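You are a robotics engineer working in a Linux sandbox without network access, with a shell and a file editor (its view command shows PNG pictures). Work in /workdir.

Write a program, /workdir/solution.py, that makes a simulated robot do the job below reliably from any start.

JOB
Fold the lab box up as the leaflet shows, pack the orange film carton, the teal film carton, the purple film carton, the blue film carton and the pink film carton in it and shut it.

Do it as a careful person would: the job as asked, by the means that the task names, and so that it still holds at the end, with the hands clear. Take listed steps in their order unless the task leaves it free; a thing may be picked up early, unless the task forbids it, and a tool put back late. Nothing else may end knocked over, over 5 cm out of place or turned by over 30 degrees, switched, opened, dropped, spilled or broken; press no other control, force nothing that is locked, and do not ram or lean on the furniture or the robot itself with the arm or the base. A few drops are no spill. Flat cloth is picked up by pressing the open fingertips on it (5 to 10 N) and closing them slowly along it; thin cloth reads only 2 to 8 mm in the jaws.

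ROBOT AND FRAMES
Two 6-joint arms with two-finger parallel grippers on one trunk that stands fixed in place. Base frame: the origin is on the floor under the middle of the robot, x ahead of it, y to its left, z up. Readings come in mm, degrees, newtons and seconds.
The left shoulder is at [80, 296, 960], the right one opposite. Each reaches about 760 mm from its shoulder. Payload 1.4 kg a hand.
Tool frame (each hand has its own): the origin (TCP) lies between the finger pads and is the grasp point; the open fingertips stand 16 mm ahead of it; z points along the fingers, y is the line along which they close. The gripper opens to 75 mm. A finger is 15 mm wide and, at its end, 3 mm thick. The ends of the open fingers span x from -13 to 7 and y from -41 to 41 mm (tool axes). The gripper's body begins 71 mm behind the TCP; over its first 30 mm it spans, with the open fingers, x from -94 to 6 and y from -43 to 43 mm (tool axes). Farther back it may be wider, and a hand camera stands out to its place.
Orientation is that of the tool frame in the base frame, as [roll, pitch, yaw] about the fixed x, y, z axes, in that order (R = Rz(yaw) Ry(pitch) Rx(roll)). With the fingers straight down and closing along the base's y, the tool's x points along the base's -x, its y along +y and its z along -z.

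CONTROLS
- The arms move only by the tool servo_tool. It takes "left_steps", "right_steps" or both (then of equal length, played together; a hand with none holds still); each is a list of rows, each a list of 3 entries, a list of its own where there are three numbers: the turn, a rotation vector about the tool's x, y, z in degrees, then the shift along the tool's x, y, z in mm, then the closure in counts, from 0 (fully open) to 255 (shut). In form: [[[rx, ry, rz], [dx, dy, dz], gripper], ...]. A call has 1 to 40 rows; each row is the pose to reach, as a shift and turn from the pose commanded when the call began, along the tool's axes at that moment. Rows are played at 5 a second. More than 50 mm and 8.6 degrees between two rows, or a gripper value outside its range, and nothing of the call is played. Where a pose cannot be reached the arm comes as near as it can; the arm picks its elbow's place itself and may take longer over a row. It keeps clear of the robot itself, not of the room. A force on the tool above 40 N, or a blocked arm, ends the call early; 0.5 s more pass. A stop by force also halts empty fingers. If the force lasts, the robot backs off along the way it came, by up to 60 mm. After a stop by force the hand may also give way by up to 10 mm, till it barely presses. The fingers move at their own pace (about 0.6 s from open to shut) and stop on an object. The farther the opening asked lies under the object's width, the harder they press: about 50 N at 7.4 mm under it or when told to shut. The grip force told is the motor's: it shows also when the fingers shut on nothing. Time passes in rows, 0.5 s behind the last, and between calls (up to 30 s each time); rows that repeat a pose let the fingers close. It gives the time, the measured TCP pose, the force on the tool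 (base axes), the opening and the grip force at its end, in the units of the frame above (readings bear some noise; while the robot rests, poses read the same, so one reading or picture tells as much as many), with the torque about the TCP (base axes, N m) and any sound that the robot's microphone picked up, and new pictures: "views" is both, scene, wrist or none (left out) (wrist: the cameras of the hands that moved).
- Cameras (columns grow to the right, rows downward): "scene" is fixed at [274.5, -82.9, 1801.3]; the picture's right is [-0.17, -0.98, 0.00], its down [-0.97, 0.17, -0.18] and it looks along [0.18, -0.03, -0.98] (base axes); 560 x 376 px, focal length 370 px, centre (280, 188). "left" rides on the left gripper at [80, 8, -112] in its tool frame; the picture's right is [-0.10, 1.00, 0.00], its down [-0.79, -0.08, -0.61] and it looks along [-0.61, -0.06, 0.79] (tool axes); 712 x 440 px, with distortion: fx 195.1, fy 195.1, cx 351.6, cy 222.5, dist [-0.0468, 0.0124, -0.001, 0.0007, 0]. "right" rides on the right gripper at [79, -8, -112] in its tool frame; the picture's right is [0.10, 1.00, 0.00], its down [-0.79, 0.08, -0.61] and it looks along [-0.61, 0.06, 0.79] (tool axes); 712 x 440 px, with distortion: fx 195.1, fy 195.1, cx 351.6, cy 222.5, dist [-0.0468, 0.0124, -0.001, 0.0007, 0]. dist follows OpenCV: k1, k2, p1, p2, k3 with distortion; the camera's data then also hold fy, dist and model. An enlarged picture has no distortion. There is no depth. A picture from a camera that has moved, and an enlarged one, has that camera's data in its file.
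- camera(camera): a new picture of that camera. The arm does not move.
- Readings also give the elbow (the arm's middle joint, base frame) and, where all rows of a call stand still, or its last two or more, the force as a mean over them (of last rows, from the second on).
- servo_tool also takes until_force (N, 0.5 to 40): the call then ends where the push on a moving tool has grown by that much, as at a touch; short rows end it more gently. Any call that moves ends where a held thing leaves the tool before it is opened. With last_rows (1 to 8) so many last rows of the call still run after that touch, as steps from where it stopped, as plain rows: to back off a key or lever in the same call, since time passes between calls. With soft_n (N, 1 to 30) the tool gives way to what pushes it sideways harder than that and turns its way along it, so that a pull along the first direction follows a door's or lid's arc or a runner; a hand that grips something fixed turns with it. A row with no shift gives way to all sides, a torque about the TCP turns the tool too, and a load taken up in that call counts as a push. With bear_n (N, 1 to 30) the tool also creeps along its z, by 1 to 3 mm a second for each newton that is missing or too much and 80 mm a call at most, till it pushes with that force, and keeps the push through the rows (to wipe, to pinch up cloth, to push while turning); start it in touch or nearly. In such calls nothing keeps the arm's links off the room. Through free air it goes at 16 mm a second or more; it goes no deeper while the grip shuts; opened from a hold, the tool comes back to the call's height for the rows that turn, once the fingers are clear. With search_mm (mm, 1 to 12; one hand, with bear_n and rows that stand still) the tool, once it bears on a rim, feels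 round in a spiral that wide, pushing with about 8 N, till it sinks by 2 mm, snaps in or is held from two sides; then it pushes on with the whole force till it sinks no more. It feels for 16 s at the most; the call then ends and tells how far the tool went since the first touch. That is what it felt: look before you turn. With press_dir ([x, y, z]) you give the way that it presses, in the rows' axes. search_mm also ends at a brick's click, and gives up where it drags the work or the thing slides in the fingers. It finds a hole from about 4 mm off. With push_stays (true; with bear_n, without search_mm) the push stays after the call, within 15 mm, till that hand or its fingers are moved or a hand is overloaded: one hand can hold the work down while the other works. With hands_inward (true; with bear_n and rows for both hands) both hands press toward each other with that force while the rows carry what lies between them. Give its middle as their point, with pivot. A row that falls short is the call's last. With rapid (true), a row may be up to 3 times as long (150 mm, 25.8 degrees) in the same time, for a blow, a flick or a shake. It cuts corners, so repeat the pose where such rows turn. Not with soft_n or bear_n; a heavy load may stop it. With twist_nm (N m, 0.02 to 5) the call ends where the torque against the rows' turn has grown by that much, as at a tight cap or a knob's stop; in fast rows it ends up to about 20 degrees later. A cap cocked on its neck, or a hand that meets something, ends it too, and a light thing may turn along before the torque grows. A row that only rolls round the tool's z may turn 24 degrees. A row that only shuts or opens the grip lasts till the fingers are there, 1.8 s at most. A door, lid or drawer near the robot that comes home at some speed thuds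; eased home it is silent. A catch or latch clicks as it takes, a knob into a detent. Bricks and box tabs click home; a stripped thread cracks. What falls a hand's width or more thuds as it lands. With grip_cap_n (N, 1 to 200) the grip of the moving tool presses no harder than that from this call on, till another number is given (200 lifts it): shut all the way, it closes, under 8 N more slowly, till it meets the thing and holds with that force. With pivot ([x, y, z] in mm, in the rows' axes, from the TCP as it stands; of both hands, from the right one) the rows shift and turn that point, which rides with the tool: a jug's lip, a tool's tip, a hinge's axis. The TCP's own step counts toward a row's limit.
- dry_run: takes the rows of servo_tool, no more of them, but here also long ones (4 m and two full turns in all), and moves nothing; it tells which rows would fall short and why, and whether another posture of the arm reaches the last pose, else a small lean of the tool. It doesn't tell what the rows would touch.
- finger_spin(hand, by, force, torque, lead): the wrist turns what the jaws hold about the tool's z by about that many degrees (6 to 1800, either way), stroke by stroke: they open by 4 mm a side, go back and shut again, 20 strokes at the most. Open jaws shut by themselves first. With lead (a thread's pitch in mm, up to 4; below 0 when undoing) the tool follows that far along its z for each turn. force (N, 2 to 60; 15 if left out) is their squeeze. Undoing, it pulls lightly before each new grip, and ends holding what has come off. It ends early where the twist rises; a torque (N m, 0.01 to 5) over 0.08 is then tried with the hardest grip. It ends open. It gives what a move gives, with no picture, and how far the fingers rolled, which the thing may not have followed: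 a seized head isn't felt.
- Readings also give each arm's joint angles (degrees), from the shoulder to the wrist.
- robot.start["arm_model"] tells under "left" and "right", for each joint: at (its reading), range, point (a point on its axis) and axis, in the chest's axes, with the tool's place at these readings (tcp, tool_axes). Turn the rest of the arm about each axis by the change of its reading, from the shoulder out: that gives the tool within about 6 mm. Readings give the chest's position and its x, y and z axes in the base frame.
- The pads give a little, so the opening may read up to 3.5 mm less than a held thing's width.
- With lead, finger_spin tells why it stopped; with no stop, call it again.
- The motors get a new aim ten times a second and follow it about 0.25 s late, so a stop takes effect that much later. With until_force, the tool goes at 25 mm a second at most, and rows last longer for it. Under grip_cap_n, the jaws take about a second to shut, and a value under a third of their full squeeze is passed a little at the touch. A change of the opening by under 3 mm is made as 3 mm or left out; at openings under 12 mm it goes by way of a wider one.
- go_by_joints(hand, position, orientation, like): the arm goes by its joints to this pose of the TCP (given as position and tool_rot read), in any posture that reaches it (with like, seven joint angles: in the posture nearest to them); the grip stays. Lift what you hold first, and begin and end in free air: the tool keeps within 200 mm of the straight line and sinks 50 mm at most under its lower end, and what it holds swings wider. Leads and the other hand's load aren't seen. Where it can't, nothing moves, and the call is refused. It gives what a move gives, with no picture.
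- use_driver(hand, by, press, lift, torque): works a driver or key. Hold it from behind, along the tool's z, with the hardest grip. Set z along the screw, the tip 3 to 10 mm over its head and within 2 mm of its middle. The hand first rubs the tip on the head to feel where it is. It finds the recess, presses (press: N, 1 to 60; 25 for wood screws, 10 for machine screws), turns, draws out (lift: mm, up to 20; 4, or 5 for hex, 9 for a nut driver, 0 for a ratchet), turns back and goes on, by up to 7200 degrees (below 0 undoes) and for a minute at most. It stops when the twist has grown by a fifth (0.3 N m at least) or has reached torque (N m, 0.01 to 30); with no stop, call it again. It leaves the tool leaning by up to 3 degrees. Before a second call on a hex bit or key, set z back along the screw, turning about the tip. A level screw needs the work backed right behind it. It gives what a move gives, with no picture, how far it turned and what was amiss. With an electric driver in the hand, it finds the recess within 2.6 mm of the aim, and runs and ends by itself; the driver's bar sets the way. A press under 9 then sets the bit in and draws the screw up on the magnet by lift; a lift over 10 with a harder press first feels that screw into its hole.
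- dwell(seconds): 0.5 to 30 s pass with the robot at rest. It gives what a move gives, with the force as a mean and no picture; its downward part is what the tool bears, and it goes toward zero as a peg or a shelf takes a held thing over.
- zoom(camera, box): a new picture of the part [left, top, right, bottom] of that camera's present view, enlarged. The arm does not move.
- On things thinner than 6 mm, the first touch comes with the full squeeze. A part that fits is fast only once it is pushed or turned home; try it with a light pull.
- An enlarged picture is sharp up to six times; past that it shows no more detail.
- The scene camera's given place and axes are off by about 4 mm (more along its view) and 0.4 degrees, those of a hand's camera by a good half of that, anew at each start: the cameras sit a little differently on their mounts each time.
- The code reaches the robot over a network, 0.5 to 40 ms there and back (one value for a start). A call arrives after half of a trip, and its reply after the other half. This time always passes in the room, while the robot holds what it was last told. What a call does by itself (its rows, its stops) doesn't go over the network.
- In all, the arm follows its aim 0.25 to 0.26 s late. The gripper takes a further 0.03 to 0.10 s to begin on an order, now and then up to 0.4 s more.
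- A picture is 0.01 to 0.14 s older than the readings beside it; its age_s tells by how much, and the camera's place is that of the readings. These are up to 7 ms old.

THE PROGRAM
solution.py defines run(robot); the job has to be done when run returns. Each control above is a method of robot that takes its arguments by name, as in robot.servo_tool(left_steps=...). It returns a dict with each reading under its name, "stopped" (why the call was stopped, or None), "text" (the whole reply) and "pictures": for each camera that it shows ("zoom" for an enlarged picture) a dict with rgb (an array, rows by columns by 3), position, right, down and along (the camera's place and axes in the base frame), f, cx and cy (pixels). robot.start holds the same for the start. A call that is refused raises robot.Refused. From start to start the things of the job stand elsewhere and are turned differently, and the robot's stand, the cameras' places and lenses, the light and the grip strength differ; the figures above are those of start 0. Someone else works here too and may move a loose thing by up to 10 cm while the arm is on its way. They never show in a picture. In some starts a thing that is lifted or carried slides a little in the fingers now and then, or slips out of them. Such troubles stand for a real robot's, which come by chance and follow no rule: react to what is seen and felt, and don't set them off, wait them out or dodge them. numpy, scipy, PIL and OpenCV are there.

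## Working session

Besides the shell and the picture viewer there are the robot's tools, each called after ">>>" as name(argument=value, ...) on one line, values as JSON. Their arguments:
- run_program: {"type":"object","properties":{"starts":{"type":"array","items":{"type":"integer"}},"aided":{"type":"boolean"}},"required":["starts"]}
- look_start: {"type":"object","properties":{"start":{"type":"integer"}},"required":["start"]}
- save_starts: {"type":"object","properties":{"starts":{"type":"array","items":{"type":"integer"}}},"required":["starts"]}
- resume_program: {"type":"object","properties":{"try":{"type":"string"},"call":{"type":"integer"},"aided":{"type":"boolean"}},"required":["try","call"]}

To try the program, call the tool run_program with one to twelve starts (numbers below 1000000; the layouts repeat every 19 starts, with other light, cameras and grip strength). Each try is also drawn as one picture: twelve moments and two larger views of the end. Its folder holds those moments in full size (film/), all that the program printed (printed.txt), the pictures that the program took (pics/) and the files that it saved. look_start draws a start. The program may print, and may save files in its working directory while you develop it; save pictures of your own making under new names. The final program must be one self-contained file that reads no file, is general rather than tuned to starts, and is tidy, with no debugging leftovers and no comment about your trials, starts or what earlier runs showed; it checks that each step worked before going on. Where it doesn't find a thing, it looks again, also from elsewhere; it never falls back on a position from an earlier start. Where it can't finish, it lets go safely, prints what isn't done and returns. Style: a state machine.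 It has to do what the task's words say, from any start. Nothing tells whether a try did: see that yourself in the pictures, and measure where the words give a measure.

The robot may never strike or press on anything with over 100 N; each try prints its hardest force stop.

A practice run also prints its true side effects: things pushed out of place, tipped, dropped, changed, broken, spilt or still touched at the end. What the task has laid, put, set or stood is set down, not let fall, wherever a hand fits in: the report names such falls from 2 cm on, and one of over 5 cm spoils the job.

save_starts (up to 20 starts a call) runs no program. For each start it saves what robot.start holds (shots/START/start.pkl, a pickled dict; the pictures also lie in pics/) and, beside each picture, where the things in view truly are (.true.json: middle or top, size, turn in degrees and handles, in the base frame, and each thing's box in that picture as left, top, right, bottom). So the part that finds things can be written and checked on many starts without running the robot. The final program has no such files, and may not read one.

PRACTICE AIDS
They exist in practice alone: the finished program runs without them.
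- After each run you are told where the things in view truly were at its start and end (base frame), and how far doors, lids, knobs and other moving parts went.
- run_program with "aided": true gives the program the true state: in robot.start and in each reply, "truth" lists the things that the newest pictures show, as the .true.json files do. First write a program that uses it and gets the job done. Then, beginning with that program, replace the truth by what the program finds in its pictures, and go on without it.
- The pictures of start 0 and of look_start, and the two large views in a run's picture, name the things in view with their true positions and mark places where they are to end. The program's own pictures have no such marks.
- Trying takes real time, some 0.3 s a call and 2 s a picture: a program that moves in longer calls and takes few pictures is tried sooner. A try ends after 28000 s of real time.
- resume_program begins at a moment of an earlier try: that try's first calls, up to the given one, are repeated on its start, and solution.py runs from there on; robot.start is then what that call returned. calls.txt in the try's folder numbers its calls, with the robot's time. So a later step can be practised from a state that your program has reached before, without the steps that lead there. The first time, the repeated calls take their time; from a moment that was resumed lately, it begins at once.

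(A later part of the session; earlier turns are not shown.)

>>> run_program(starts=[272,273,274,275,276,277,278,279,280,281], aided=true)

```text
start 272: the program ran to its end; ended at 2000 s after 877 calls; force stops 0; side effects: none; picture: runs/147_start272/film.png
truly, at the start (base frame, mm): lab box middle [313.0, 24.0, 741.0], turned 175.0 degrees; orange film carton middle [551.0, 254.0, 754.0], turned -63.0 degrees; lab box inside top [313.0, 22.0, 743.0], turned 175.0 degrees; teal film carton middle [584.0, 156.0, 754.0], turned 174.0 degrees; purple film carton middle [489.0, 42.0, 754.0], turned 46.0 degrees; blue film carton middle [552.0, -253.0, 758.0], turned 40.0 degrees; pink film carton middle [502.0, -74.0, 758.0], turned 38.0 degrees; lab box lid middle [297.0, -172.0, 741.0], turned to 0.0 degrees (shut 90.0, open 0.0); lab box back wall middle [305.0, -76.0, 741.0], turned to -0.0 degrees (shut 90.0, open 0.0); lab box left lid wing middle [392.0, -182.0, 741.0], turned to 0.0 degrees (shut 90.0, open 0.0); lab box inner wall middle [326.0, 179.0, 741.0], turned to 0.0 degrees (shut 90.0, open 0.0); lab box right lid wing middle [202.0, -167.0, 741.0], turned to 0.0 degrees (shut 90.0, open 0.0); lab box left back ear middle [410.0, -84.0, 741.0], turned to 0.0 degrees (shut 90.0, open 0.0); lab box wall top middle [323.0, 152.0, 741.0], turned to -0.0 degrees (shut 90.0, open 0.0); lab box right back ear middle [200.0, -67.0, 741.0], turned to 0.0 degrees (shut 90.0, open 0.0); lab box front wall middle [321.0, 125.0, 741.0], turned to -0.0 degrees (shut 90.0, open 0.0)
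truly, at the end (base frame, mm): lab box middle [352.0, 58.0, 741.0], turned -177.0 degrees; lab box inside top [352.0, 57.0, 743.0], turned -177.0 degrees; lab box wall top middle [348.0, 132.0, 790.0], turned to 85.1 degrees (shut 90.0, open 0.0); yellow-dotted cap middle [315.0, 425.0, 746.0], turned 90.0 degrees; lab box front wall middle [348.0, 135.0, 766.0], turned to 89.4 degrees (shut 90.0, open 0.0); lab box inner wall middle [349.0, 128.0, 766.0], turned to 94.0 degrees (shut 90.0, open 0.0); blue-dotted cap middle [410.0, 425.0, 746.0], turned 90.0 degrees; lab box lid flap middle [349.0, 123.0, 763.0], turned to 84.6 degrees (shut 90.0, open 0.0); white-taped lens middle [415.0, 515.0, 776.0], turned -95.0 degrees; lab box lid middle [353.0, 51.0, 786.0], turned to 95.1 degrees (shut 90.0, open 0.0); lab box right side middle [271.0, 54.0, 766.0], turned to 89.7 degrees (shut 90.0, open 0.0); lab box right lid wing middle [276.0, 49.0, 768.0], turned to 91.0 degrees (shut 90.0, open 0.0); lab box left side middle [434.0, 63.0, 766.0], turned to 89.7 degrees (shut 90.0, open 0.0); lab box back wall middle [356.0, -19.0, 766.0], turned to 87.5 degrees (shut 90.0, open 0.0); lab box left back ear middle [411.0, -12.0, 766.0], turned to 89.4 degrees (shut 90.0, open 0.0); grey lens cup middle [220.0, 575.0, 750.0], turned 90.0 degrees
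truly, parts that move: lab box lid turns from 90 (shut) to 0 (open) degrees: 0 at the start, 0 to 95.1 on the way, 95.1 at the end; lab box back wall turns from 90 (shut) to 0 (open) degrees: -0 at the start, -0.1 to 90.6 on the way, 87.5 at the end; lab box left lid wing turns from 90 (shut) to 0 (open) degrees: 0 at the start, 0 to 157.7 on the way, 92.8 at the end; lab box inner wall turns from 90 (shut) to 0 (open) degrees: 0 at the start, 0 to 127.2 on the way, 94 at the end; lab box right lid wing turns from 90 (shut) to 0 (open) degrees: 0 at the start, 0 to 154.8 on the way, 91 at the end; lab box left back ear turns from 90 (shut) to 0 (open) degrees: 0 at the start, -22.2 to 154.5 on the way, 89.4 at the end; lab box wall top turns from 90 (shut) to 0 (open) degrees: -0 at the start, -0.4 to 94.7 on the way, 85.1 at the end; lab box right back ear turns from 90 (shut) to 0 (open) degrees: 0 at the start, -23.7 to 152.6 on the way, 89.5 at the end
The box is folded, packed and shut.

start 273: the program ran to its end; ended at 1985 s after 888 calls; force stops 0; side effects: none; picture: runs/147_start273/film.png
truly, at the start (base frame, mm): lab box middle [327.0, 110.0, 741.0], turned -168.0 degrees; orange film carton middle [585.0, 394.0, 754.0], turned 154.0 degrees; lab box inside top [327.0, 109.0, 743.0], turned -168.0 degrees; teal film carton middle [626.0, 60.0, 754.0], turned -79.0 degrees; purple film carton middle [541.0, 175.0, 754.0], turned 90.0 degrees; blue film carton middle [546.0, 16.0, 758.0], turned -84.0 degrees; pink film carton middle [519.0, 98.0, 758.0], turned 169.0 degrees; lab box inner wall middle [293.0, 262.0, 741.0], turned to 0.0 degrees (shut 90.0, open 0.0); lab box wall top middle [299.0, 236.0, 741.0],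 turned to -0.0 degrees (shut 90.0, open 0.0); lab box front wall middle [305.0, 209.0, 741.0], turned to -0.0 degrees (shut 90.0, open 0.0); lab box left front ear middle [408.0, 233.0, 741.0], turned to -0.0 degrees (shut 90.0, open 0.0); lab box right front ear middle [202.0, 188.0, 741.0], turned to -0.0 degrees (shut 90.0, open 0.0); lab box left side middle [430.0, 133.0, 741.0], turned to 0.0 degrees (shut 90.0, open 0.0); lab box right side middle [224.0, 88.0, 741.0], turned to 0.0 degrees (shut 90.0, open 0.0); lab box lid flap middle [388.0, -170.0, 741.0], turned to 0.0 degrees (shut 90.0, open 0.0); lab box back wall middle [348.0, 12.0, 741.0], turned to -0.0 degrees (shut 90.0, open 0.0)
truly, at the end (base frame, mm): lab box middle [350.0, 18.0, 741.0], turned -178.0 degrees; lab box inside top [351.0, 16.0, 743.0], turned -178.0 degrees; lab box wall top middle [348.0, 91.0, 790.0], turned to 89.7 degrees (shut 90.0, open 0.0); lab box front wall middle [348.0, 94.0, 766.0], turned to 89.4 degrees (shut 90.0, open 0.0); lab box inner wall middle [349.0, 87.0, 766.0], turned to 89.5 degrees (shut 90.0, open 0.0); lab box lid flap middle [349.0, 83.0, 763.0], turned to 84.6 degrees (shut 90.0, open 0.0); lab box back wall middle [353.0, -60.0, 766.0], turned to 87.5 degrees (shut 90.0, open 0.0); lab box left back ear middle [407.0, -54.0, 766.0], turned to 89.6 degrees (shut 90.0, open 0.0); lab box lid middle [351.0, 11.0, 786.0], turned to 95.1 degrees (shut 90.0, open 0.0); lab box right side middle [269.0, 15.0, 766.0], turned to 89.7 degrees (shut 90.0, open 0.0); lab box right lid wing middle [274.0, 11.0, 768.0], turned to 92.1 degrees (shut 90.0, open 0.0); yellow-dotted cap middle [365.0, 575.0, 746.0], turned 90.0 degrees; lab box left side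 middle [432.0, 20.0, 766.0], turned to 89.7 degrees (shut 90.0, open 0.0); lab box left lid wing middle [427.0, 15.0, 768.0], turned to 93.2 degrees (shut 90.0, open 0.0); blue-dotted cap middle [460.0, 575.0, 746.0], turned 90.0 degrees; green-dotted cap middle [270.0, 635.0, 746.0], turned 90.0 degrees
truly, parts that move: lab box inner wall turns from 90 (shut) to 0 (open) degrees: 0 at the start, 0 to 131.8 on the way, 89.5 at the end; lab box wall top turns from 90 (shut) to 0 (open) degrees: -0 at the start, -0.5 to 95 on the way, 89.7 at the end; lab box front wall turns from 90 (shut) to 0 (open) degrees: -0 at the start, -0.1 to 90.6 on the way, 89.4 at the end; lab box left front ear turns from 90 (shut) to 0 (open) degrees: -0 at the start, -28.6 to 140.8 on the way, 89.6 at the end; lab box right front ear turns from 90 (shut) to 0 (open) degrees: -0 at the start, -27.9 to 145.9 on the way, 89.6 at the end; lab box left side turns from 90 (shut) to 0 (open) degrees: 0 at the start, 0 to 146.8 on the way, 89.7 at the end; lab box right side turns from 90 (shut) to 0 (open) degrees: 0 at the start, 0 to 146.5 on the way, 89.7 at the end; lab box lid flap turns from 90 (shut) to 0 (open) degrees: 0 at the start, 0 to 105.6 on the way, 84.6 at the end
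The box is folded, packed and shut.

start 274: the program ran to its end; ended at 2000 s after 901 calls; force stops 0; side effects: none; picture: runs/147_start274/film.png
truly, at the start (base frame, mm): lab box middle [332.0, 26.0, 741.0], turned 173.0 degrees; orange film carton middle [370.0, 309.0, 754.0], turned 34.0 degrees; lab box inside top [331.0, 25.0, 743.0], turned 173.0 degrees; teal film carton middle [511.0, 356.0, 754.0], turned -177.0 degrees; purple film carton middle [538.0, 54.0, 754.0], turned -69.0 degrees; blue film carton middle [502.0, -155.0, 758.0], turned -170.0 degrees; pink film carton middle [510.0, -221.0, 758.0], turned 180.0 degrees; lab box front wall middle [345.0, 126.0, 741.0], turned to -0.0 degrees (shut 90.0, open 0.0); lab box wall top middle [348.0, 154.0, 741.0], turned to -0.0 degrees (shut 90.0, open 0.0); lab box right front ear middle [240.0, 142.0, 741.0], turned to -0.0 degrees (shut 90.0, open 0.0); lab box inner wall middle [352.0, 180.0, 741.0], turned to 0.0 degrees (shut 90.0, open 0.0); lab box right side middle [227.0, 40.0, 741.0], turned to -0.0 degrees (shut 90.0, open 0.0); lab box left front ear middle [449.0, 115.0, 741.0], turned to -0.0 degrees (shut 90.0, open 0.0); lab box lid flap middle [295.0, -258.0, 741.0], turned to 0.0 degrees (shut 90.0, open 0.0); lab box left side middle [436.0, 13.0, 741.0], turned to -0.0 degrees (shut 90.0, open 0.0); lab box back wall middle [319.0, -73.0, 741.0], turned to -0.0 degrees (shut 90.0, open 0.0)
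truly, at the end (base frame, mm): lab box middle [347.0, 28.0, 741.0], turned -179.0 degrees; lab box inside top [347.0, 26.0, 743.0], turned -179.0 degrees; lab box wall top middle [346.0, 101.0, 790.0], turned to 90.1 degrees (shut 90.0, open 0.0); lab box front wall middle [346.0, 104.0, 766.0], turned to 89.4 degrees (shut 90.0, open 0.0); lab box inner wall middle [346.0, 97.0, 766.0], turned to 89.1 degrees (shut 90.0, open 0.0); yellow-dotted cap middle [315.0, 525.0, 746.0], turned 90.0 degrees; lab box back wall middle [348.0, -50.0, 766.0], turned to 87.6 degrees (shut 90.0, open 0.0); blue-dotted cap middle [410.0, 525.0, 746.0], turned 90.0 degrees; lab box lid middle [347.0, 21.0, 786.0], turned to 94.9 degrees (shut 90.0, open 0.0); lab box left back ear middle [403.0, -45.0, 766.0], turned to 90.0 degrees (shut 90.0, open 0.0); lab box right side middle [265.0, 26.0, 766.0], turned to 89.7 degrees (shut 90.0, open 0.0); lab box right lid wing middle [271.0, 22.0, 768.0], turned to 92.9 degrees (shut 90.0, open 0.0); lab box left side middle [429.0, 29.0, 766.0], turned to 89.7 degrees (shut 90.0, open 0.0); white-taped lens middle [415.0, 615.0, 776.0], turned -95.0 degrees; blue-taped lens middle [315.0, 710.0, 769.0], turned -80.0 degrees; white-dotted cap middle [500.0, 660.0, 746.0], turned 90.0 degrees
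truly, parts that move: lab box front wall turns from 90 (shut) to 0 (open) degrees: -0 at the start, -0.1 to 90.6 on the way, 89.4 at the end; lab box wall top turns from 90 (shut) to 0 (open) degrees: -0 at the start, -0.1 to 95 on the way, 90.1 at the end; lab box right front ear turns from 90 (shut) to 0 (open) degrees: -0 at the start, -25.5 to 146 on the way, 89.6 at the end; lab box inner wall turns from 90 (shut) to 0 (open) degrees: 0 at the start, 0 to 124.5 on the way, 89.1 at the end; lab box right side turns from 90 (shut) to 0 (open) degrees: -0 at the start, -0 to 145.3 on the way, 89.7 at the end; lab box left front ear turns from 90 (shut) to 0 (open) degrees: -0 at the start, -27.2 to 139.8 on the way, 89.6 at the end; lab box lid flap turns from 90 (shut) to 0 (open) degrees: 0 at the start, 0 to 106.4 on the way, 84.7 at the end; lab box left side turns from 90 (shut) to 0 (open) degrees: -0 at the start, -0 to 145.8 on the way, 89.7 at the end
The box is folded, packed and shut.

start 275: the program ran to its end; ended at 2136 s after 962 calls; force stops 0; side effects: none; picture: runs/147_start275/film.png
truly, at the start (base frame, mm): lab box middle [292.0, -72.0, 741.0], turned 142.0 degrees; orange film carton middle [465.0, 285.0, 754.0], turned -122.0 degrees; lab box inside top [291.0, -74.0, 743.0], turned 142.0 degrees; teal film carton middle [530.0, 82.0, 754.0], turned -98.0 degrees; purple film carton middle [446.0, 164.0, 754.0], turned 44.0 degrees; blue film carton middle [499.0, -98.0, 758.0], turned 1.0 degrees; pink film carton middle [461.0, -169.0, 758.0], turned 158.0 degrees; lab box right front ear middle [273.0, 73.0, 741.0], turned to -0.0 degrees (shut 90.0, open 0.0); lab box inner wall middle [389.0,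 49.0, 741.0], turned to -0.0 degrees (shut 90.0, open 0.0); lab box wall top middle [372.0, 28.0, 741.0], turned to -0.0 degrees (shut 90.0, open 0.0); lab box front wall middle [355.0, 7.0, 741.0], turned to -0.0 degrees (shut 90.0, open 0.0); lab box right side middle [210.0, -7.0, 741.0], turned to 0.0 degrees (shut 90.0, open 0.0); lab box left lid wing middle [244.0, -288.0, 741.0], turned to 0.0 degrees (shut 90.0, open 0.0); lab box left front ear middle [439.0, -57.0, 741.0], turned to -0.0 degrees (shut 90.0, open 0.0); lab box right back ear middle [148.0, -86.0, 741.0], turned to 0.0 degrees (shut 90.0, open 0.0); lab box left side middle [375.0, -138.0, 741.0], turned to -0.0 degrees (shut 90.0, open 0.0)
truly, at the end (base frame, mm): lab box middle [344.0, 30.0, 741.0], turned 180.0 degrees; lab box inside top [344.0, 29.0, 743.0], turned 180.0 degrees; yellow-dotted cap middle [315.0, 425.0, 746.0], turned 90.0 degrees; blue-dotted cap middle [410.0, 425.0, 746.0], turned 90.0 degrees; lab box wall top middle [344.0, 104.0, 790.0], turned to 87.7 degrees (shut 90.0, open 0.0); lab box front wall middle [344.0, 107.0, 766.0], turned to 89.4 degrees (shut 90.0, open 0.0); lab box right front ear middle [292.0, 104.0, 766.0], turned to 89.6 degrees (shut 90.0, open 0.0); lab box inner wall middle [344.0, 100.0, 766.0], turned to 91.4 degrees (shut 90.0, open 0.0); green-taped lens middle [315.0, 515.0, 773.0], turned -105.0 degrees; green-dotted cap middle [220.0, 485.0, 746.0], turned 90.0 degrees; white-taped lens middle [415.0, 515.0, 776.0], turned -95.0 degrees; lab box back wall middle [344.0, -47.0, 766.0], turned to 87.6 degrees (shut 90.0, open 0.0); lab box lid middle [344.0, 23.0, 786.0], turned to 95.1 degrees (shut 90.0, open 0.0); lab box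 left back ear middle [399.0, -43.0, 766.0], turned to 89.4 degrees (shut 90.0, open 0.0); lab box right side middle [263.0, 30.0, 766.0], turned to 89.7 degrees (shut 90.0, open 0.0); lab box right lid wing middle [268.0, 26.0, 768.0], turned to 92.6 degrees (shut 90.0, open 0.0)
truly, parts that move: lab box right front ear turns from 90 (shut) to 0 (open) degrees: -0 at the start, -27 to 146 on the way, 89.6 at the end; lab box inner wall turns from 90 (shut) to 0 (open) degrees: -0 at the start, -0 to 111 on the way, 91.4 at the end; lab box wall top turns from 90 (shut) to 0 (open) degrees: -0 at the start, -0 to 98.2 on the way, 87.7 at the end; lab box front wall turns from 90 (shut) to 0 (open) degrees: -0 at the start, -0.1 to 90.6 on the way, 89.4 at the end; lab box right side turns from 90 (shut) to 0 (open) degrees: 0 at the start, 0 to 145.8 on the way, 89.7 at the end; lab box left lid wing turns from 90 (shut) to 0 (open) degrees: 0 at the start, 0 to 159.8 on the way, 94.4 at the end; lab box left front ear turns from 90 (shut) to 0 (open) degrees: -0 at the start, -44.9 to 135.8 on the way, 89.6 at the end; lab box right back ear turns from 90 (shut) to 0 (open) degrees: 0 at the start, -26.9 to 149.2 on the way, 89.4 at the end
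The box is folded, packed and shut.

start 276: the program ran to its end; ended at 2134 s after 975 calls; force stops 0; side effects: none; picture: runs/147_start276/film.png
truly, at the start (base frame, mm): lab box middle [353.0, 98.0, 741.0], turned 151.0 degrees; orange film carton middle [599.0, 272.0, 754.0], turned -149.0 degrees; lab box inside top [352.0, 96.0, 743.0], turned 151.0 degrees; teal film carton middle [549.0, 80.0, 754.0], turned 125.0 degrees; purple film carton middle [490.0, -67.0, 754.0], turned 142.0 degrees; blue film carton middle [481.0, -166.0, 758.0], turned 169.0 degrees; pink film carton middle [554.0, -253.0, 758.0], turned 166.0 degrees; green-taped lens middle [315.0, 565.0, 773.0], turned -105.0 degrees; white-taped lens middle [415.0, 565.0, 776.0], turned -95.0 degrees; yellow-dotted cap middle [315.0, 475.0, 746.0], turned 90.0 degrees; blue-taped lens middle [315.0, 660.0, 769.0], turned -80.0 degrees; green-dotted cap middle [220.0, 535.0, 746.0], turned 90.0 degrees; blue-dotted cap middle [410.0, 475.0, 746.0], turned 90.0 degrees; grey lens cup middle [220.0, 625.0, 750.0], turned 90.0 degrees; yellow-taped lens middle [415.0, 660.0, 763.0], turned -70.0 degrees; white-dotted cap middle [500.0, 610.0, 746.0], turned 90.0 degrees
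truly, at the end (base frame, mm): lab box middle [345.0, 18.0, 741.0], turned -180.0 degrees; lab box inside top [345.0, 16.0, 743.0], turned -180.0 degrees; yellow-dotted cap middle [315.0, 475.0, 746.0], turned 90.0 degrees; lab box wall top middle [345.0, 91.0, 790.0], turned to 88.8 degrees (shut 90.0, open 0.0); lab box front wall middle [345.0, 95.0, 766.0], turned to 89.4 degrees (shut 90.0, open 0.0); blue-dotted cap middle [410.0, 475.0, 746.0], turned 90.0 degrees; lab box right front ear middle [293.0, 91.0, 766.0], turned to 89.6 degrees (shut 90.0, open 0.0); lab box inner wall middle [345.0, 88.0, 766.0], turned to 90.3 degrees (shut 90.0, open 0.0); lab box back wall middle [345.0, -60.0, 766.0], turned to 87.6 degrees (shut 90.0, open 0.0); green-taped lens middle [315.0, 565.0, 773.0], turned -105.0 degrees; lab box left back ear middle [400.0, -56.0, 766.0], turned to 89.4 degrees (shut 90.0, open 0.0); white-taped lens middle [415.0, 565.0, 776.0], turned -95.0 degrees; lab box lid middle [345.0, 11.0, 786.0], turned to 95.1 degrees (shut 90.0, open 0.0); lab box right side middle [264.0, 18.0, 766.0], turned to 89.7 degrees (shut 90.0, open 0.0); lab box right lid wing middle [269.0, 13.0, 768.0], turned to 93.4 degrees (shut 90.0, open 0.0); lab box left side middle [427.0, 18.0, 766.0], turned to 89.7 degrees (shut 90.0, open 0.0)
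truly, parts that move: lab box right front ear turns from 90 (shut) to 0 (open) degrees: -0 at the start, -27.9 to 145.7 on the way, 89.6 at the end; lab box inner wall turns from 90 (shut) to 0 (open) degrees: 0 at the start, 0 to 110.2 on the way, 90.3 at the end; lab box wall top turns from 90 (shut) to 0 (open) degrees: -0 at the start, -0.2 to 96.9 on the way, 88.8 at the end; lab box front wall turns from 90 (shut) to 0 (open) degrees: -0 at the start, -0.1 to 90.6 on the way, 89.4 at the end; lab box right side turns from 90 (shut) to 0 (open) degrees: 0 at the start, 0 to 146.6 on the way, 89.7 at the end; lab box lid flap turns from 90 (shut) to 0 (open) degrees: 0 at the start, 0 to 106 on the way, 84.6 at the end; lab box left lid wing turns from 90 (shut) to 0 (open) degrees: 0 at the start, 0 to 164.9 on the way, 98 at the end; lab box back wall turns from 90 (shut) to 0 (open) degrees: -0 at the start, -0.1 to 90.5 on the way, 87.6 at the end
The box is folded, packed and shut.

start 277: the program ran to its end; ended at 2167 s after 994 calls; force stops 0; side effects: lt cap green was pushed out of place; lt cap yellow was pushed out of place; picture: runs/147_start277/film.png
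truly, at the start (base frame, mm): lab box middle [339.0, 134.0, 741.0], turned 163.0 degrees; orange film carton middle [676.0, 296.0, 754.0], turned -43.0 degrees; lab box inside top [338.0, 133.0, 743.0], turned 163.0 degrees; teal film carton middle [559.0, 257.0, 754.0], turned -35.0 degrees; purple film carton middle [563.0, 91.0, 754.0], turned 139.0 degrees; blue film carton middle [486.0, -100.0, 758.0], turned -145.0 degrees; pink film carton middle [454.0, -192.0, 758.0], turned 140.0 degrees; lab box front wall middle [368.0, 231.0, 741.0], turned to -0.0 degrees (shut 90.0, open 0.0); lab box wall top middle [376.0, 257.0, 741.0], turned to -0.0 degrees (shut 90.0, open 0.0); lab box right front ear middle [268.0, 263.0, 741.0], turned to -0.0 degrees (shut 90.0, open 0.0); lab box inner wall middle [384.0, 282.0, 741.0], turned to 0.0 degrees (shut 90.0, open 0.0); lab box right side middle [238.0, 165.0, 741.0], turned to -0.0 degrees (shut 90.0, open 0.0); lab box left front ear middle [470.0, 201.0, 741.0], turned to -0.0 degrees (shut 90.0, open 0.0); lab box left side middle [440.0, 103.0, 741.0], turned to -0.0 degrees (shut 90.0, open 0.0); lab box back wall middle [309.0, 38.0, 741.0], turned to -0.0 degrees (shut 90.0, open 0.0); lab box right back ear middle [208.0, 69.0, 741.0], turned to 0.0 degrees (shut 90.0, open 0.0)
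truly, at the end (base frame, mm): lab box middle [270.0, 536.0, 741.0], turned -175.0 degrees; orange film carton middle [210.0, 525.0, 757.0], turned -93.0 degrees; lab box inside top [270.0, 535.0, 743.0], turned -175.0 degrees; teal film carton middle [332.0, 535.0, 757.0], turned -78.0 degrees; purple film carton middle [271.0, 497.0, 757.0], turned 95.0 degrees; blue film carton middle [301.0, 588.0, 761.0], turned -173.0 degrees; pink film carton middle [241.0, 583.0, 761.0], turned -175.0 degrees; lab box lid flap middle [285.0, 369.0, 893.0], turned to 65.2 degrees (shut 90.0, open 0.0); lab box lid middle [284.0, 384.0, 813.0], turned to 60.0 degrees (shut 90.0, open 0.0); lab box right lid wing middle [207.0, 393.0, 823.0], turned to 92.6 degrees (shut 90.0, open 0.0); lab box left lid wing middle [358.0, 407.0, 823.0], turned to 95.1 degrees (shut 90.0, open 0.0); lab box back wall middle [279.0, 436.0, 744.0], turned to 6.4 degrees (shut 90.0, open 0.0); lab box right back ear middle [222.0, 459.0, 765.0], turned to 90.6 degrees (shut 90.0, open 0.0); lab box left back ear middle [331.0, 469.0, 766.0], turned to 91.3 degrees (shut 90.0, open 0.0); lab box right side middle [189.0, 529.0, 766.0], turned to 90.2 degrees (shut 90.0, open 0.0); lab box left side middle [351.0, 544.0, 766.0], turned to 89.3 degrees (shut 90.0, open 0.0)
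truly, parts that move: lab box front wall turns from 90 (shut) to 0 (open) degrees: -0 at the start, -0.1 to 90.6 on the way, 89.5 at the end; lab box wall top turns from 90 (shut) to 0 (open) degrees: -0 at the start, -0 to 91.1 on the way, 81.5 at the end; lab box right front ear turns from 90 (shut) to 0 (open) degrees: -0 at the start, -27 to 148.4 on the way, 89.6 at the end; lab box inner wall turns from 90 (shut) to 0 (open) degrees: 0 at the start, 0 to 124.4 on the way, 97.6 at the end; lab box right side turns from 90 (shut) to 0 (open) degrees: -0 at the start, -0 to 145.8 on the way, 90.2 at the end; lab box left front ear turns from 90 (shut) to 0 (open) degrees: -0 at the start, -26.3 to 144.6 on the way, 89.6 at the end; lab box left side turns from 90 (shut) to 0 (open) degrees: -0 at the start, -0 to 145.5 on the way, 89.3 at the end; lab box back wall turns from 90 (shut) to 0 (open) degrees: -0 at the start, -0.1 to 54.5 on the way, 6.4 at the end
Not done: 'shut' and all that follows it, because a pose was out of reach.

start 278: the program ran to its end; ended at 1988 s after 889 calls; force stops 0; side effects: none; picture: runs/147_start278/film.png
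truly, at the start (base frame, mm): lab box middle [414.0, -12.0, 741.0], turned 174.0 degrees; orange film carton middle [643.0, 249.0, 754.0], turned 26.0 degrees; lab box inside top [414.0, -14.0, 743.0], turned 174.0 degrees; teal film carton middle [616.0, -1.0, 754.0], turned 43.0 degrees; purple film carton middle [565.0, 201.0, 754.0], turned -82.0 degrees; blue film carton middle [587.0, 91.0, 758.0], turned -44.0 degrees; pink film carton middle [645.0, -113.0, 758.0], turned -165.0 degrees; lab box right back ear middle [298.0, -100.0, 741.0], turned to 0.0 degrees (shut 90.0, open 0.0); lab box back wall middle [403.0, -113.0, 741.0], turned to -0.0 degrees (shut 90.0, open 0.0); lab box right side middle [309.0, -1.0, 741.0], turned to 0.0 degrees (shut 90.0, open 0.0); lab box right lid wing middle [297.0, -200.0, 741.0], turned to 0.0 degrees (shut 90.0, open 0.0); lab box lid middle [392.0, -207.0, 741.0], turned to 0.0 degrees (shut 90.0, open 0.0); lab box right front ear middle [320.0, 101.0, 741.0], turned to -0.0 degrees (shut 90.0, open 0.0); lab box left back ear middle [507.0, -124.0, 741.0], turned to 0.0 degrees (shut 90.0, open 0.0); lab box left lid wing middle [486.0, -221.0, 741.0], turned to 0.0 degrees (shut 90.0, open 0.0); lab box left side middle [519.0, -24.0, 741.0], turned to -0.0 degrees (shut 90.0, open 0.0)
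truly, at the end (base frame, mm): lab box middle [348.0, 25.0, 741.0], turned -178.0 degrees; lab box inside top [348.0, 23.0, 743.0], turned -178.0 degrees; lab box wall top middle [346.0, 98.0, 790.0], turned to 87.3 degrees (shut 90.0, open 0.0); lab box front wall middle [345.0, 102.0, 766.0], turned to 89.4 degrees (shut 90.0, open 0.0); lab box inner wall middle [346.0, 94.0, 766.0], turned to 91.9 degrees (shut 90.0, open 0.0); yellow-dotted cap middle [415.0, 475.0, 746.0], turned 90.0 degrees; lab box back wall middle [350.0, -53.0, 766.0], turned to 87.6 degrees (shut 90.0, open 0.0); green-dotted cap middle [320.0, 535.0, 746.0], turned 90.0 degrees; lab box left back ear middle [404.0, -47.0, 766.0], turned to 89.4 degrees (shut 90.0, open 0.0); lab box lid middle [348.0, 18.0, 786.0], turned to 95.1 degrees (shut 90.0, open 0.0); blue-dotted cap middle [510.0, 475.0, 746.0], turned 90.0 degrees; lab box right side middle [266.0, 22.0, 766.0], turned to 89.7 degrees (shut 90.0, open 0.0); lab box right lid wing middle [272.0, 18.0, 768.0], turned to 93.6 degrees (shut 90.0, open 0.0); lab box left side middle [429.0, 27.0, 766.0], turned to 89.7 degrees (shut 90.0, open 0.0); white-taped lens middle [515.0, 565.0, 776.0], turned -95.0 degrees
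truly, parts that move: lab box right back ear turns from 90 (shut) to 0 (open) degrees: 0 at the start, -26.8 to 154.6 on the way, 89.4 at the end; lab box back wall turns from 90 (shut) to 0 (open) degrees: -0 at the start, -0.1 to 90.5 on the way, 87.6 at the end; lab box right side turns from 90 (shut) to 0 (open) degrees: 0 at the start, 0 to 145.7 on the way, 89.7 at the end; lab box right lid wing turns from 90 (shut) to 0 (open) degrees: 0 at the start, 0 to 158.2 on the way, 93.6 at the end; lab box lid turns from 90 (shut) to 0 (open) degrees: 0 at the start, 0 to 95.1 on the way, 95.1 at the end; lab box right front ear turns from 90 (shut) to 0 (open) degrees: -0 at the start, -26.8 to 142.5 on the way, 89.6 at the end; lab box left back ear turns from 90 (shut) to 0 (open) degrees: 0 at the start, -27.9 to 153.8 on the way, 89.4 at the end; lab box left lid wing turns from 90 (shut) to 0 (open) degrees: 0 at the start, 0 to 156.1 on the way, 92.3 at the end
The box is folded, packed and shut.

start 279: the program ran to its end; ended at 2121 s after 952 calls; force stops 2, the hardest at 40 N; side effects: none; picture: runs/147_start279/film.png
truly, at the start (base frame, mm): lab box middle [344.0, 214.0, 741.0], turned -173.0 degrees; orange film carton middle [551.0, 400.0, 754.0], turned 104.0 degrees; lab box inside top [344.0, 212.0, 743.0], turned -173.0 degrees; teal film carton middle [559.0, 214.0, 754.0], turned -109.0 degrees; purple film carton middle [533.0, -38.0, 754.0], turned 22.0 degrees; blue film carton middle [426.0, -185.0, 758.0], turned 164.0 degrees; pink film carton middle [520.0, -145.0, 758.0], turned 71.0 degrees; lab box front wall middle [331.0, 314.0, 741.0], turned to -0.0 degrees (shut 90.0, open 0.0); lab box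 right side middle [239.0, 200.0, 741.0], turned to -0.0 degrees (shut 90.0, open 0.0); lab box wall top middle [327.0, 341.0, 741.0], turned to -0.0 degrees (shut 90.0, open 0.0); lab box right front ear middle [226.0, 302.0, 741.0], turned to -0.0 degrees (shut 90.0, open 0.0); lab box back wall middle [357.0, 114.0, 741.0], turned to -0.0 degrees (shut 90.0, open 0.0); lab box left side middle [448.0, 227.0, 741.0], turned to -0.0 degrees (shut 90.0, open 0.0); lab box inner wall middle [324.0, 368.0, 741.0], turned to 0.0 degrees (shut 90.0, open 0.0); lab box right back ear middle [252.0, 101.0, 741.0], turned to 0.0 degrees (shut 90.0, open 0.0); lab box left front ear middle [435.0, 329.0, 741.0], turned to -0.0 degrees (shut 90.0, open 0.0)
truly, at the end (base frame, mm): lab box middle [343.0, 50.0, 741.0], turned -176.0 degrees; lab box inside top [343.0, 48.0, 743.0], turned -176.0 degrees; lab box wall top middle [339.0, 123.0, 790.0], turned to 89.6 degrees (shut 90.0, open 0.0); lab box front wall middle [339.0, 126.0, 766.0], turned to 89.4 degrees (shut 90.0, open 0.0); lab box inner wall middle [339.0, 119.0, 766.0], turned to 89.6 degrees (shut 90.0, open 0.0); yellow-dotted cap middle [315.0, 525.0, 746.0], turned 90.0 degrees; lab box lid middle [344.0, 43.0, 787.0], turned to 94.4 degrees (shut 90.0, open 0.0); blue-dotted cap middle [410.0, 525.0, 746.0], turned 90.0 degrees; lab box right side middle [262.0, 44.0, 766.0], turned to 89.7 degrees (shut 90.0, open 0.0); lab box right lid wing middle [267.0, 40.0, 769.0], turned to 91.3 degrees (shut 90.0, open 0.0); lab box left side middle [425.0, 55.0, 766.0], turned to 89.7 degrees (shut 90.0, open 0.0); lab box left lid wing middle [420.0, 50.0, 769.0], turned to 92.0 degrees (shut 90.0, open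 0.0); lab box back wall middle [348.0, -28.0, 766.0], turned to 87.5 degrees (shut 90.0, open 0.0); lab box left back ear middle [402.0, -20.0, 766.0], turned to 89.9 degrees (shut 90.0, open 0.0); green-taped lens middle [315.0, 615.0, 773.0], turned -105.0 degrees; green-dotted cap middle [220.0, 585.0, 746.0], turned 90.0 degrees
truly, parts that move: lab box front wall turns from 90 (shut) to 0 (open) degrees: -0 at the start, -0.1 to 90.6 on the way, 89.4 at the end; lab box right side turns from 90 (shut) to 0 (open) degrees: -0 at the start, -0 to 146.5 on the way, 89.7 at the end; lab box wall top turns from 90 (shut) to 0 (open) degrees: -0 at the start, -0.4 to 94.8 on the way, 89.6 at the end; lab box right front ear turns from 90 (shut) to 0 (open) degrees: -0 at the start, -27.9 to 143.1 on the way, 89.6 at the end; lab box back wall turns from 90 (shut) to 0 (open) degrees: -0 at the start, -0.1 to 90.7 on the way, 87.5 at the end; lab box left side turns from 90 (shut) to 0 (open) degrees: -0 at the start, -0 to 146.7 on the way, 89.7 at the end; lab box inner wall turns from 90 (shut) to 0 (open) degrees: 0 at the start, 0 to 131.2 on the way, 89.6 at the end; lab box right back ear turns from 90 (shut) to 0 (open) degrees: 0 at the start, -27.9 to 153.8 on the way, 90 at the end
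The box is folded, packed and shut.

start 280: the program ran to its end; ended at 2073 s after 940 calls; force stops 3, the hardest at 40 N; side effects: none; picture: runs/147_start280/film.png
truly, at the start (base frame, mm): lab box middle [308.0, 26.0, 741.0], turned 161.0 degrees; orange film carton middle [526.0, 178.0, 754.0], turned 161.0 degrees; lab box inside top [307.0, 24.0, 743.0], turned 161.0 degrees; teal film carton middle [524.0, -42.0, 754.0], turned -97.0 degrees; purple film carton middle [462.0, 332.0, 754.0], turned 165.0 degrees; blue film carton middle [510.0, -135.0, 758.0], turned 142.0 degrees; pink film carton middle [597.0, -271.0, 758.0], turned 32.0 degrees; lab box inner wall middle [358.0, 173.0, 741.0], turned to 0.0 degrees (shut 90.0, open 0.0); lab box wall top middle [349.0, 147.0, 741.0], turned to -0.0 degrees (shut 90.0, open 0.0); lab box front wall middle [340.0, 121.0, 741.0], turned to -0.0 degrees (shut 90.0, open 0.0); lab box right front ear middle [241.0, 157.0, 741.0], turned to -0.0 degrees (shut 90.0, open 0.0); lab box left front ear middle [441.0, 89.0, 741.0], turned to -0.0 degrees (shut 90.0, open 0.0); lab box right side middle [208.0, 60.0, 741.0], turned to 0.0 degrees (shut 90.0, open 0.0); lab box left side middle [408.0, -8.0, 741.0], turned to -0.0 degrees (shut 90.0, open 0.0); yellow-dotted cap middle [315.0, 475.0, 746.0], turned 90.0 degrees; lab box back wall middle [276.0, -70.0, 741.0], turned to -0.0 degrees (shut 90.0, open 0.0)
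truly, at the end (base frame, mm): lab box middle [351.0, 49.0, 741.0], turned 179.0 degrees; lab box inside top [351.0, 48.0, 743.0], turned 179.0 degrees; lab box wall top middle [352.0, 123.0, 790.0], turned to 90.2 degrees (shut 90.0, open 0.0); lab box front wall middle [352.0, 126.0, 766.0], turned to 89.4 degrees (shut 90.0, open 0.0); lab box right front ear middle [300.0, 124.0, 766.0], turned to 89.6 degrees (shut 90.0, open 0.0); lab box inner wall middle [352.0, 119.0, 766.0], turned to 89.0 degrees (shut 90.0, open 0.0); yellow-dotted cap middle [315.0, 475.0, 746.0], turned 90.0 degrees; blue-dotted cap middle [410.0, 475.0, 746.0], turned 90.0 degrees; lab box lid middle [351.0, 42.0, 786.0], turned to 95.1 degrees (shut 90.0, open 0.0); lab box right side middle [269.0, 51.0, 766.0], turned to 89.7 degrees (shut 90.0, open 0.0); lab box right lid wing middle [274.0, 46.0, 768.0], turned to 91.9 degrees (shut 90.0, open 0.0); green-dotted cap middle [220.0, 535.0, 746.0], turned 90.0 degrees; lab box back wall middle [349.0, -28.0, 766.0], turned to 87.6 degrees (shut 90.0, open 0.0); lab box left side middle [432.0, 48.0, 766.0], turned to 89.7 degrees (shut 90.0, open 0.0); lab box left back ear middle [404.0, -25.0, 766.0], turned to 89.4 degrees (shut 90.0, open 0.0); blue-taped lens middle [315.0, 660.0, 769.0], turned -80.0 degrees
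truly, parts that move: lab box inner wall turns from 90 (shut) to 0 (open) degrees: 0 at the start, 0 to 127.8 on the way, 89 at the end; lab box wall top turns from 90 (shut) to 0 (open) degrees: -0 at the start, -0.4 to 94.4 on the way, 90.2 at the end; lab box front wall turns from 90 (shut) to 0 (open) degrees: -0 at the start, -0.1 to 90.5 on the way, 89.4 at the end; lab box right front ear turns from 90 (shut) to 0 (open) degrees: -0 at the start, -22.1 to 144.9 on the way, 89.6 at the end; lab box left front ear turns from 90 (shut) to 0 (open) degrees: -0 at the start, -28.2 to 139.7 on the way, 89.6 at the end; lab box right side turns from 90 (shut) to 0 (open) degrees: 0 at the start, 0 to 144 on the way, 89.7 at the end; lab box left side turns from 90 (shut) to 0 (open) degrees: -0 at the start, -0 to 146.8 on the way, 89.7 at the end; lab box back wall turns from 90 (shut) to 0 (open) degrees: -0 at the start, -0.1 to 90.6 on the way, 87.6 at the end
The box is folded, packed and shut.

start 281: the program ran to its end; ended at 2052 s after 908 calls; force stops 1, the hardest at 40 N; side effects: none; picture: runs/147_start281/film.png
truly, at the start (base frame, mm): lab box middle [301.0, 6.0, 741.0], turned -167.0 degrees; orange film carton middle [490.0, 275.0, 754.0], turned -97.0 degrees; lab box inside top [301.0, 5.0, 743.0], turned -167.0 degrees; teal film carton middle [542.0, 130.0, 754.0], turned -90.0 degrees; purple film carton middle [508.0, -42.0, 754.0], turned -28.0 degrees; blue film carton middle [536.0, -143.0, 758.0], turned -37.0 degrees; pink film carton middle [593.0, -268.0, 758.0], turned 38.0 degrees; lab box left front ear middle [381.0, 130.0, 741.0], turned to -0.0 degrees (shut 90.0, open 0.0); lab box inner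 wall middle [266.0, 158.0, 741.0], turned to 0.0 degrees (shut 90.0, open 0.0); lab box wall top middle [272.0, 131.0, 741.0], turned to -0.0 degrees (shut 90.0, open 0.0); lab box front wall middle [278.0, 105.0, 741.0], turned to -0.0 degrees (shut 90.0, open 0.0); lab box left side middle [404.0, 30.0, 741.0], turned to -0.0 degrees (shut 90.0, open 0.0); lab box right front ear middle [175.0, 83.0, 741.0], turned to -0.0 degrees (shut 90.0, open 0.0); lab box lid flap middle [365.0, -273.0, 741.0], turned to 0.0 degrees (shut 90.0, open 0.0); lab box right side middle [198.0, -17.0, 741.0], turned to -0.0 degrees (shut 90.0, open 0.0); lab box left back ear middle [426.0, -68.0, 741.0], turned to 0.0 degrees (shut 90.0, open 0.0)
truly, at the end (base frame, mm): lab box middle [353.0, 32.0, 741.0], turned -178.0 degrees; lab box inside top [353.0, 30.0, 743.0], turned -178.0 degrees; lab box wall top middle [351.0, 105.0, 790.0], turned to 81.7 degrees (shut 90.0, open 0.0); yellow-dotted cap middle [315.0, 475.0, 746.0], turned 90.0 degrees; lab box front wall middle [351.0, 109.0, 766.0], turned to 89.5 degrees (shut 90.0, open 0.0); lab box inner wall middle [351.0, 101.0, 767.0], turned to 97.4 degrees (shut 90.0, open 0.0); blue-dotted cap middle [410.0, 475.0, 746.0], turned 90.0 degrees; lab box back wall middle [355.0, -46.0, 766.0], turned to 87.5 degrees (shut 90.0, open 0.0); green-taped lens middle [315.0, 565.0, 773.0], turned -105.0 degrees; green-dotted cap middle [220.0, 535.0, 746.0], turned 90.0 degrees; lab box lid middle [353.0, 25.0, 786.0], turned to 95.1 degrees (shut 90.0, open 0.0); white-taped lens middle [415.0, 565.0, 776.0], turned -95.0 degrees; lab box left back ear middle [409.0, -40.0, 766.0], turned to 89.5 degrees (shut 90.0, open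 0.0); lab box right side middle [271.0, 30.0, 766.0], turned to 89.7 degrees (shut 90.0, open 0.0); lab box right lid wing middle [276.0, 25.0, 768.0], turned to 90.8 degrees (shut 90.0, open 0.0); lab box left side middle [434.0, 34.0, 766.0], turned to 89.7 degrees (shut 90.0, open 0.0)
truly, parts that move: lab box left front ear turns from 90 (shut) to 0 (open) degrees: -0 at the start, -27.7 to 141 on the way, 89.6 at the end; lab box inner wall turns from 90 (shut) to 0 (open) degrees: 0 at the start, 0 to 136.7 on the way, 97.4 at the end; lab box wall top turns from 90 (shut) to 0 (open) degrees: -0 at the start, -0.4 to 91.1 on the way, 81.7 at the end; lab box front wall turns from 90 (shut) to 0 (open) degrees: -0 at the start, -0.1 to 90.6 on the way, 89.5 at the end; lab box left side turns from 90 (shut) to 0 (open) degrees: -0 at the start, -0 to 146.1 on the way, 89.7 at the end; lab box right front ear turns from 90 (shut) to 0 (open) degrees: -0 at the start, -27.9 to 146.6 on the way, 89.6 at the end; lab box lid flap turns from 90 (shut) to 0 (open) degrees: 0 at the start, 0 to 106.3 on the way, 84.6 at the end; lab box right side turns from 90 (shut) to 0 (open) degrees: -0 at the start, -0 to 146.5 on the way, 89.7 at the end
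The box is folded, packed and shut.
```

```bash
cd /workdir && ./sm 147 | sed 's/#clear.*#lift/… #lift/' | cut -c1-420
```

```text
147_272 … #lift@429 #raise@587 #flap@605 #far@633 #place@664 #pack@678 pickx5 putT #shut@797 #check@832 #shut@839 #check@868 END@877 lid95 rim85
147_273 … #lift@465 #raise@627 #flap@645 #far@673 #place@704 #pack@718 pickx7 nox2 #shut@850 #check@879 END@888 lid95 rim90
147_274 … #lift@469 #raise@627 TROUBLE@645(the back wall does not stay up raise_back_wall) #flap@669 #far@697 #place@728 #pack@742 pickx5 #shut@861 #check@892 END@901 lid95 rim90
147_275 … #lift@528 #raise@686 #flap@704 #far@732 #place@763 #pack@777 pick LEFT:pick TROUBLE@785( pick) pickx5 #shut@924 #check@953 END@962 lid95 rim88
147_276 … #lift@557 #raise@713 #flap@731 #far@759 #place@798 #pack@812 pickx5 #shut@935 #check@966 END@975 lid95 rim89
147_277 … #lift@527 #raise@687 #flap@705 ~lidx3 #far@733 ~lidx2 #place@764 #pack@778 pickx5 ~backx6 ~NBEx9 ~FBEx5 #shut@897 ~FBEx15 ~backx14 ~lidx15 ~FWx14 ~NWx14 ~NBEx4 NO TROUBLE@945(the lid is not to be seen see_lid) MEET:withdrawx3 MEET:rest>travelx4 TROUBLE@955(a pose was out of reach rest>travel) MEET:rest>travelx5 MEET:withdrawx3 TROUBLE@965(a pose was out of reach rest>travel) MEET:withdrawx4 MEET:rest>travel
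147_278 … #lift@455 #raise@616 #flap@634 #far@662 #place@693 #pack@707 pickx5 #shut@851 #check@880 END@889 lid95 rim87
147_279 … #lift@507 #raise@668 #flap@686 #far@714 #place@745 #pack@759 pickx5 #shut@879 F40:tuck_flap TROUBLE@906( tuck_flap) #check@943 END@952 lid94 rim90
147_280 … #lift@475 #raise@637 #flap@655 #far@683 #place@714 #pack@728 pickx6 putT #shut@865 F40:tuck_flap TROUBLE@892( tuck_flap) #check@931 END@940 lid95 rim90
147_281 … #lift@469 #raise@625 #flap@643 #far@671 #place@710 #pack@724 pickx5 putT #shut@840 #check@865 #shut@872 #check@899 END@908 lid95 rim82
```

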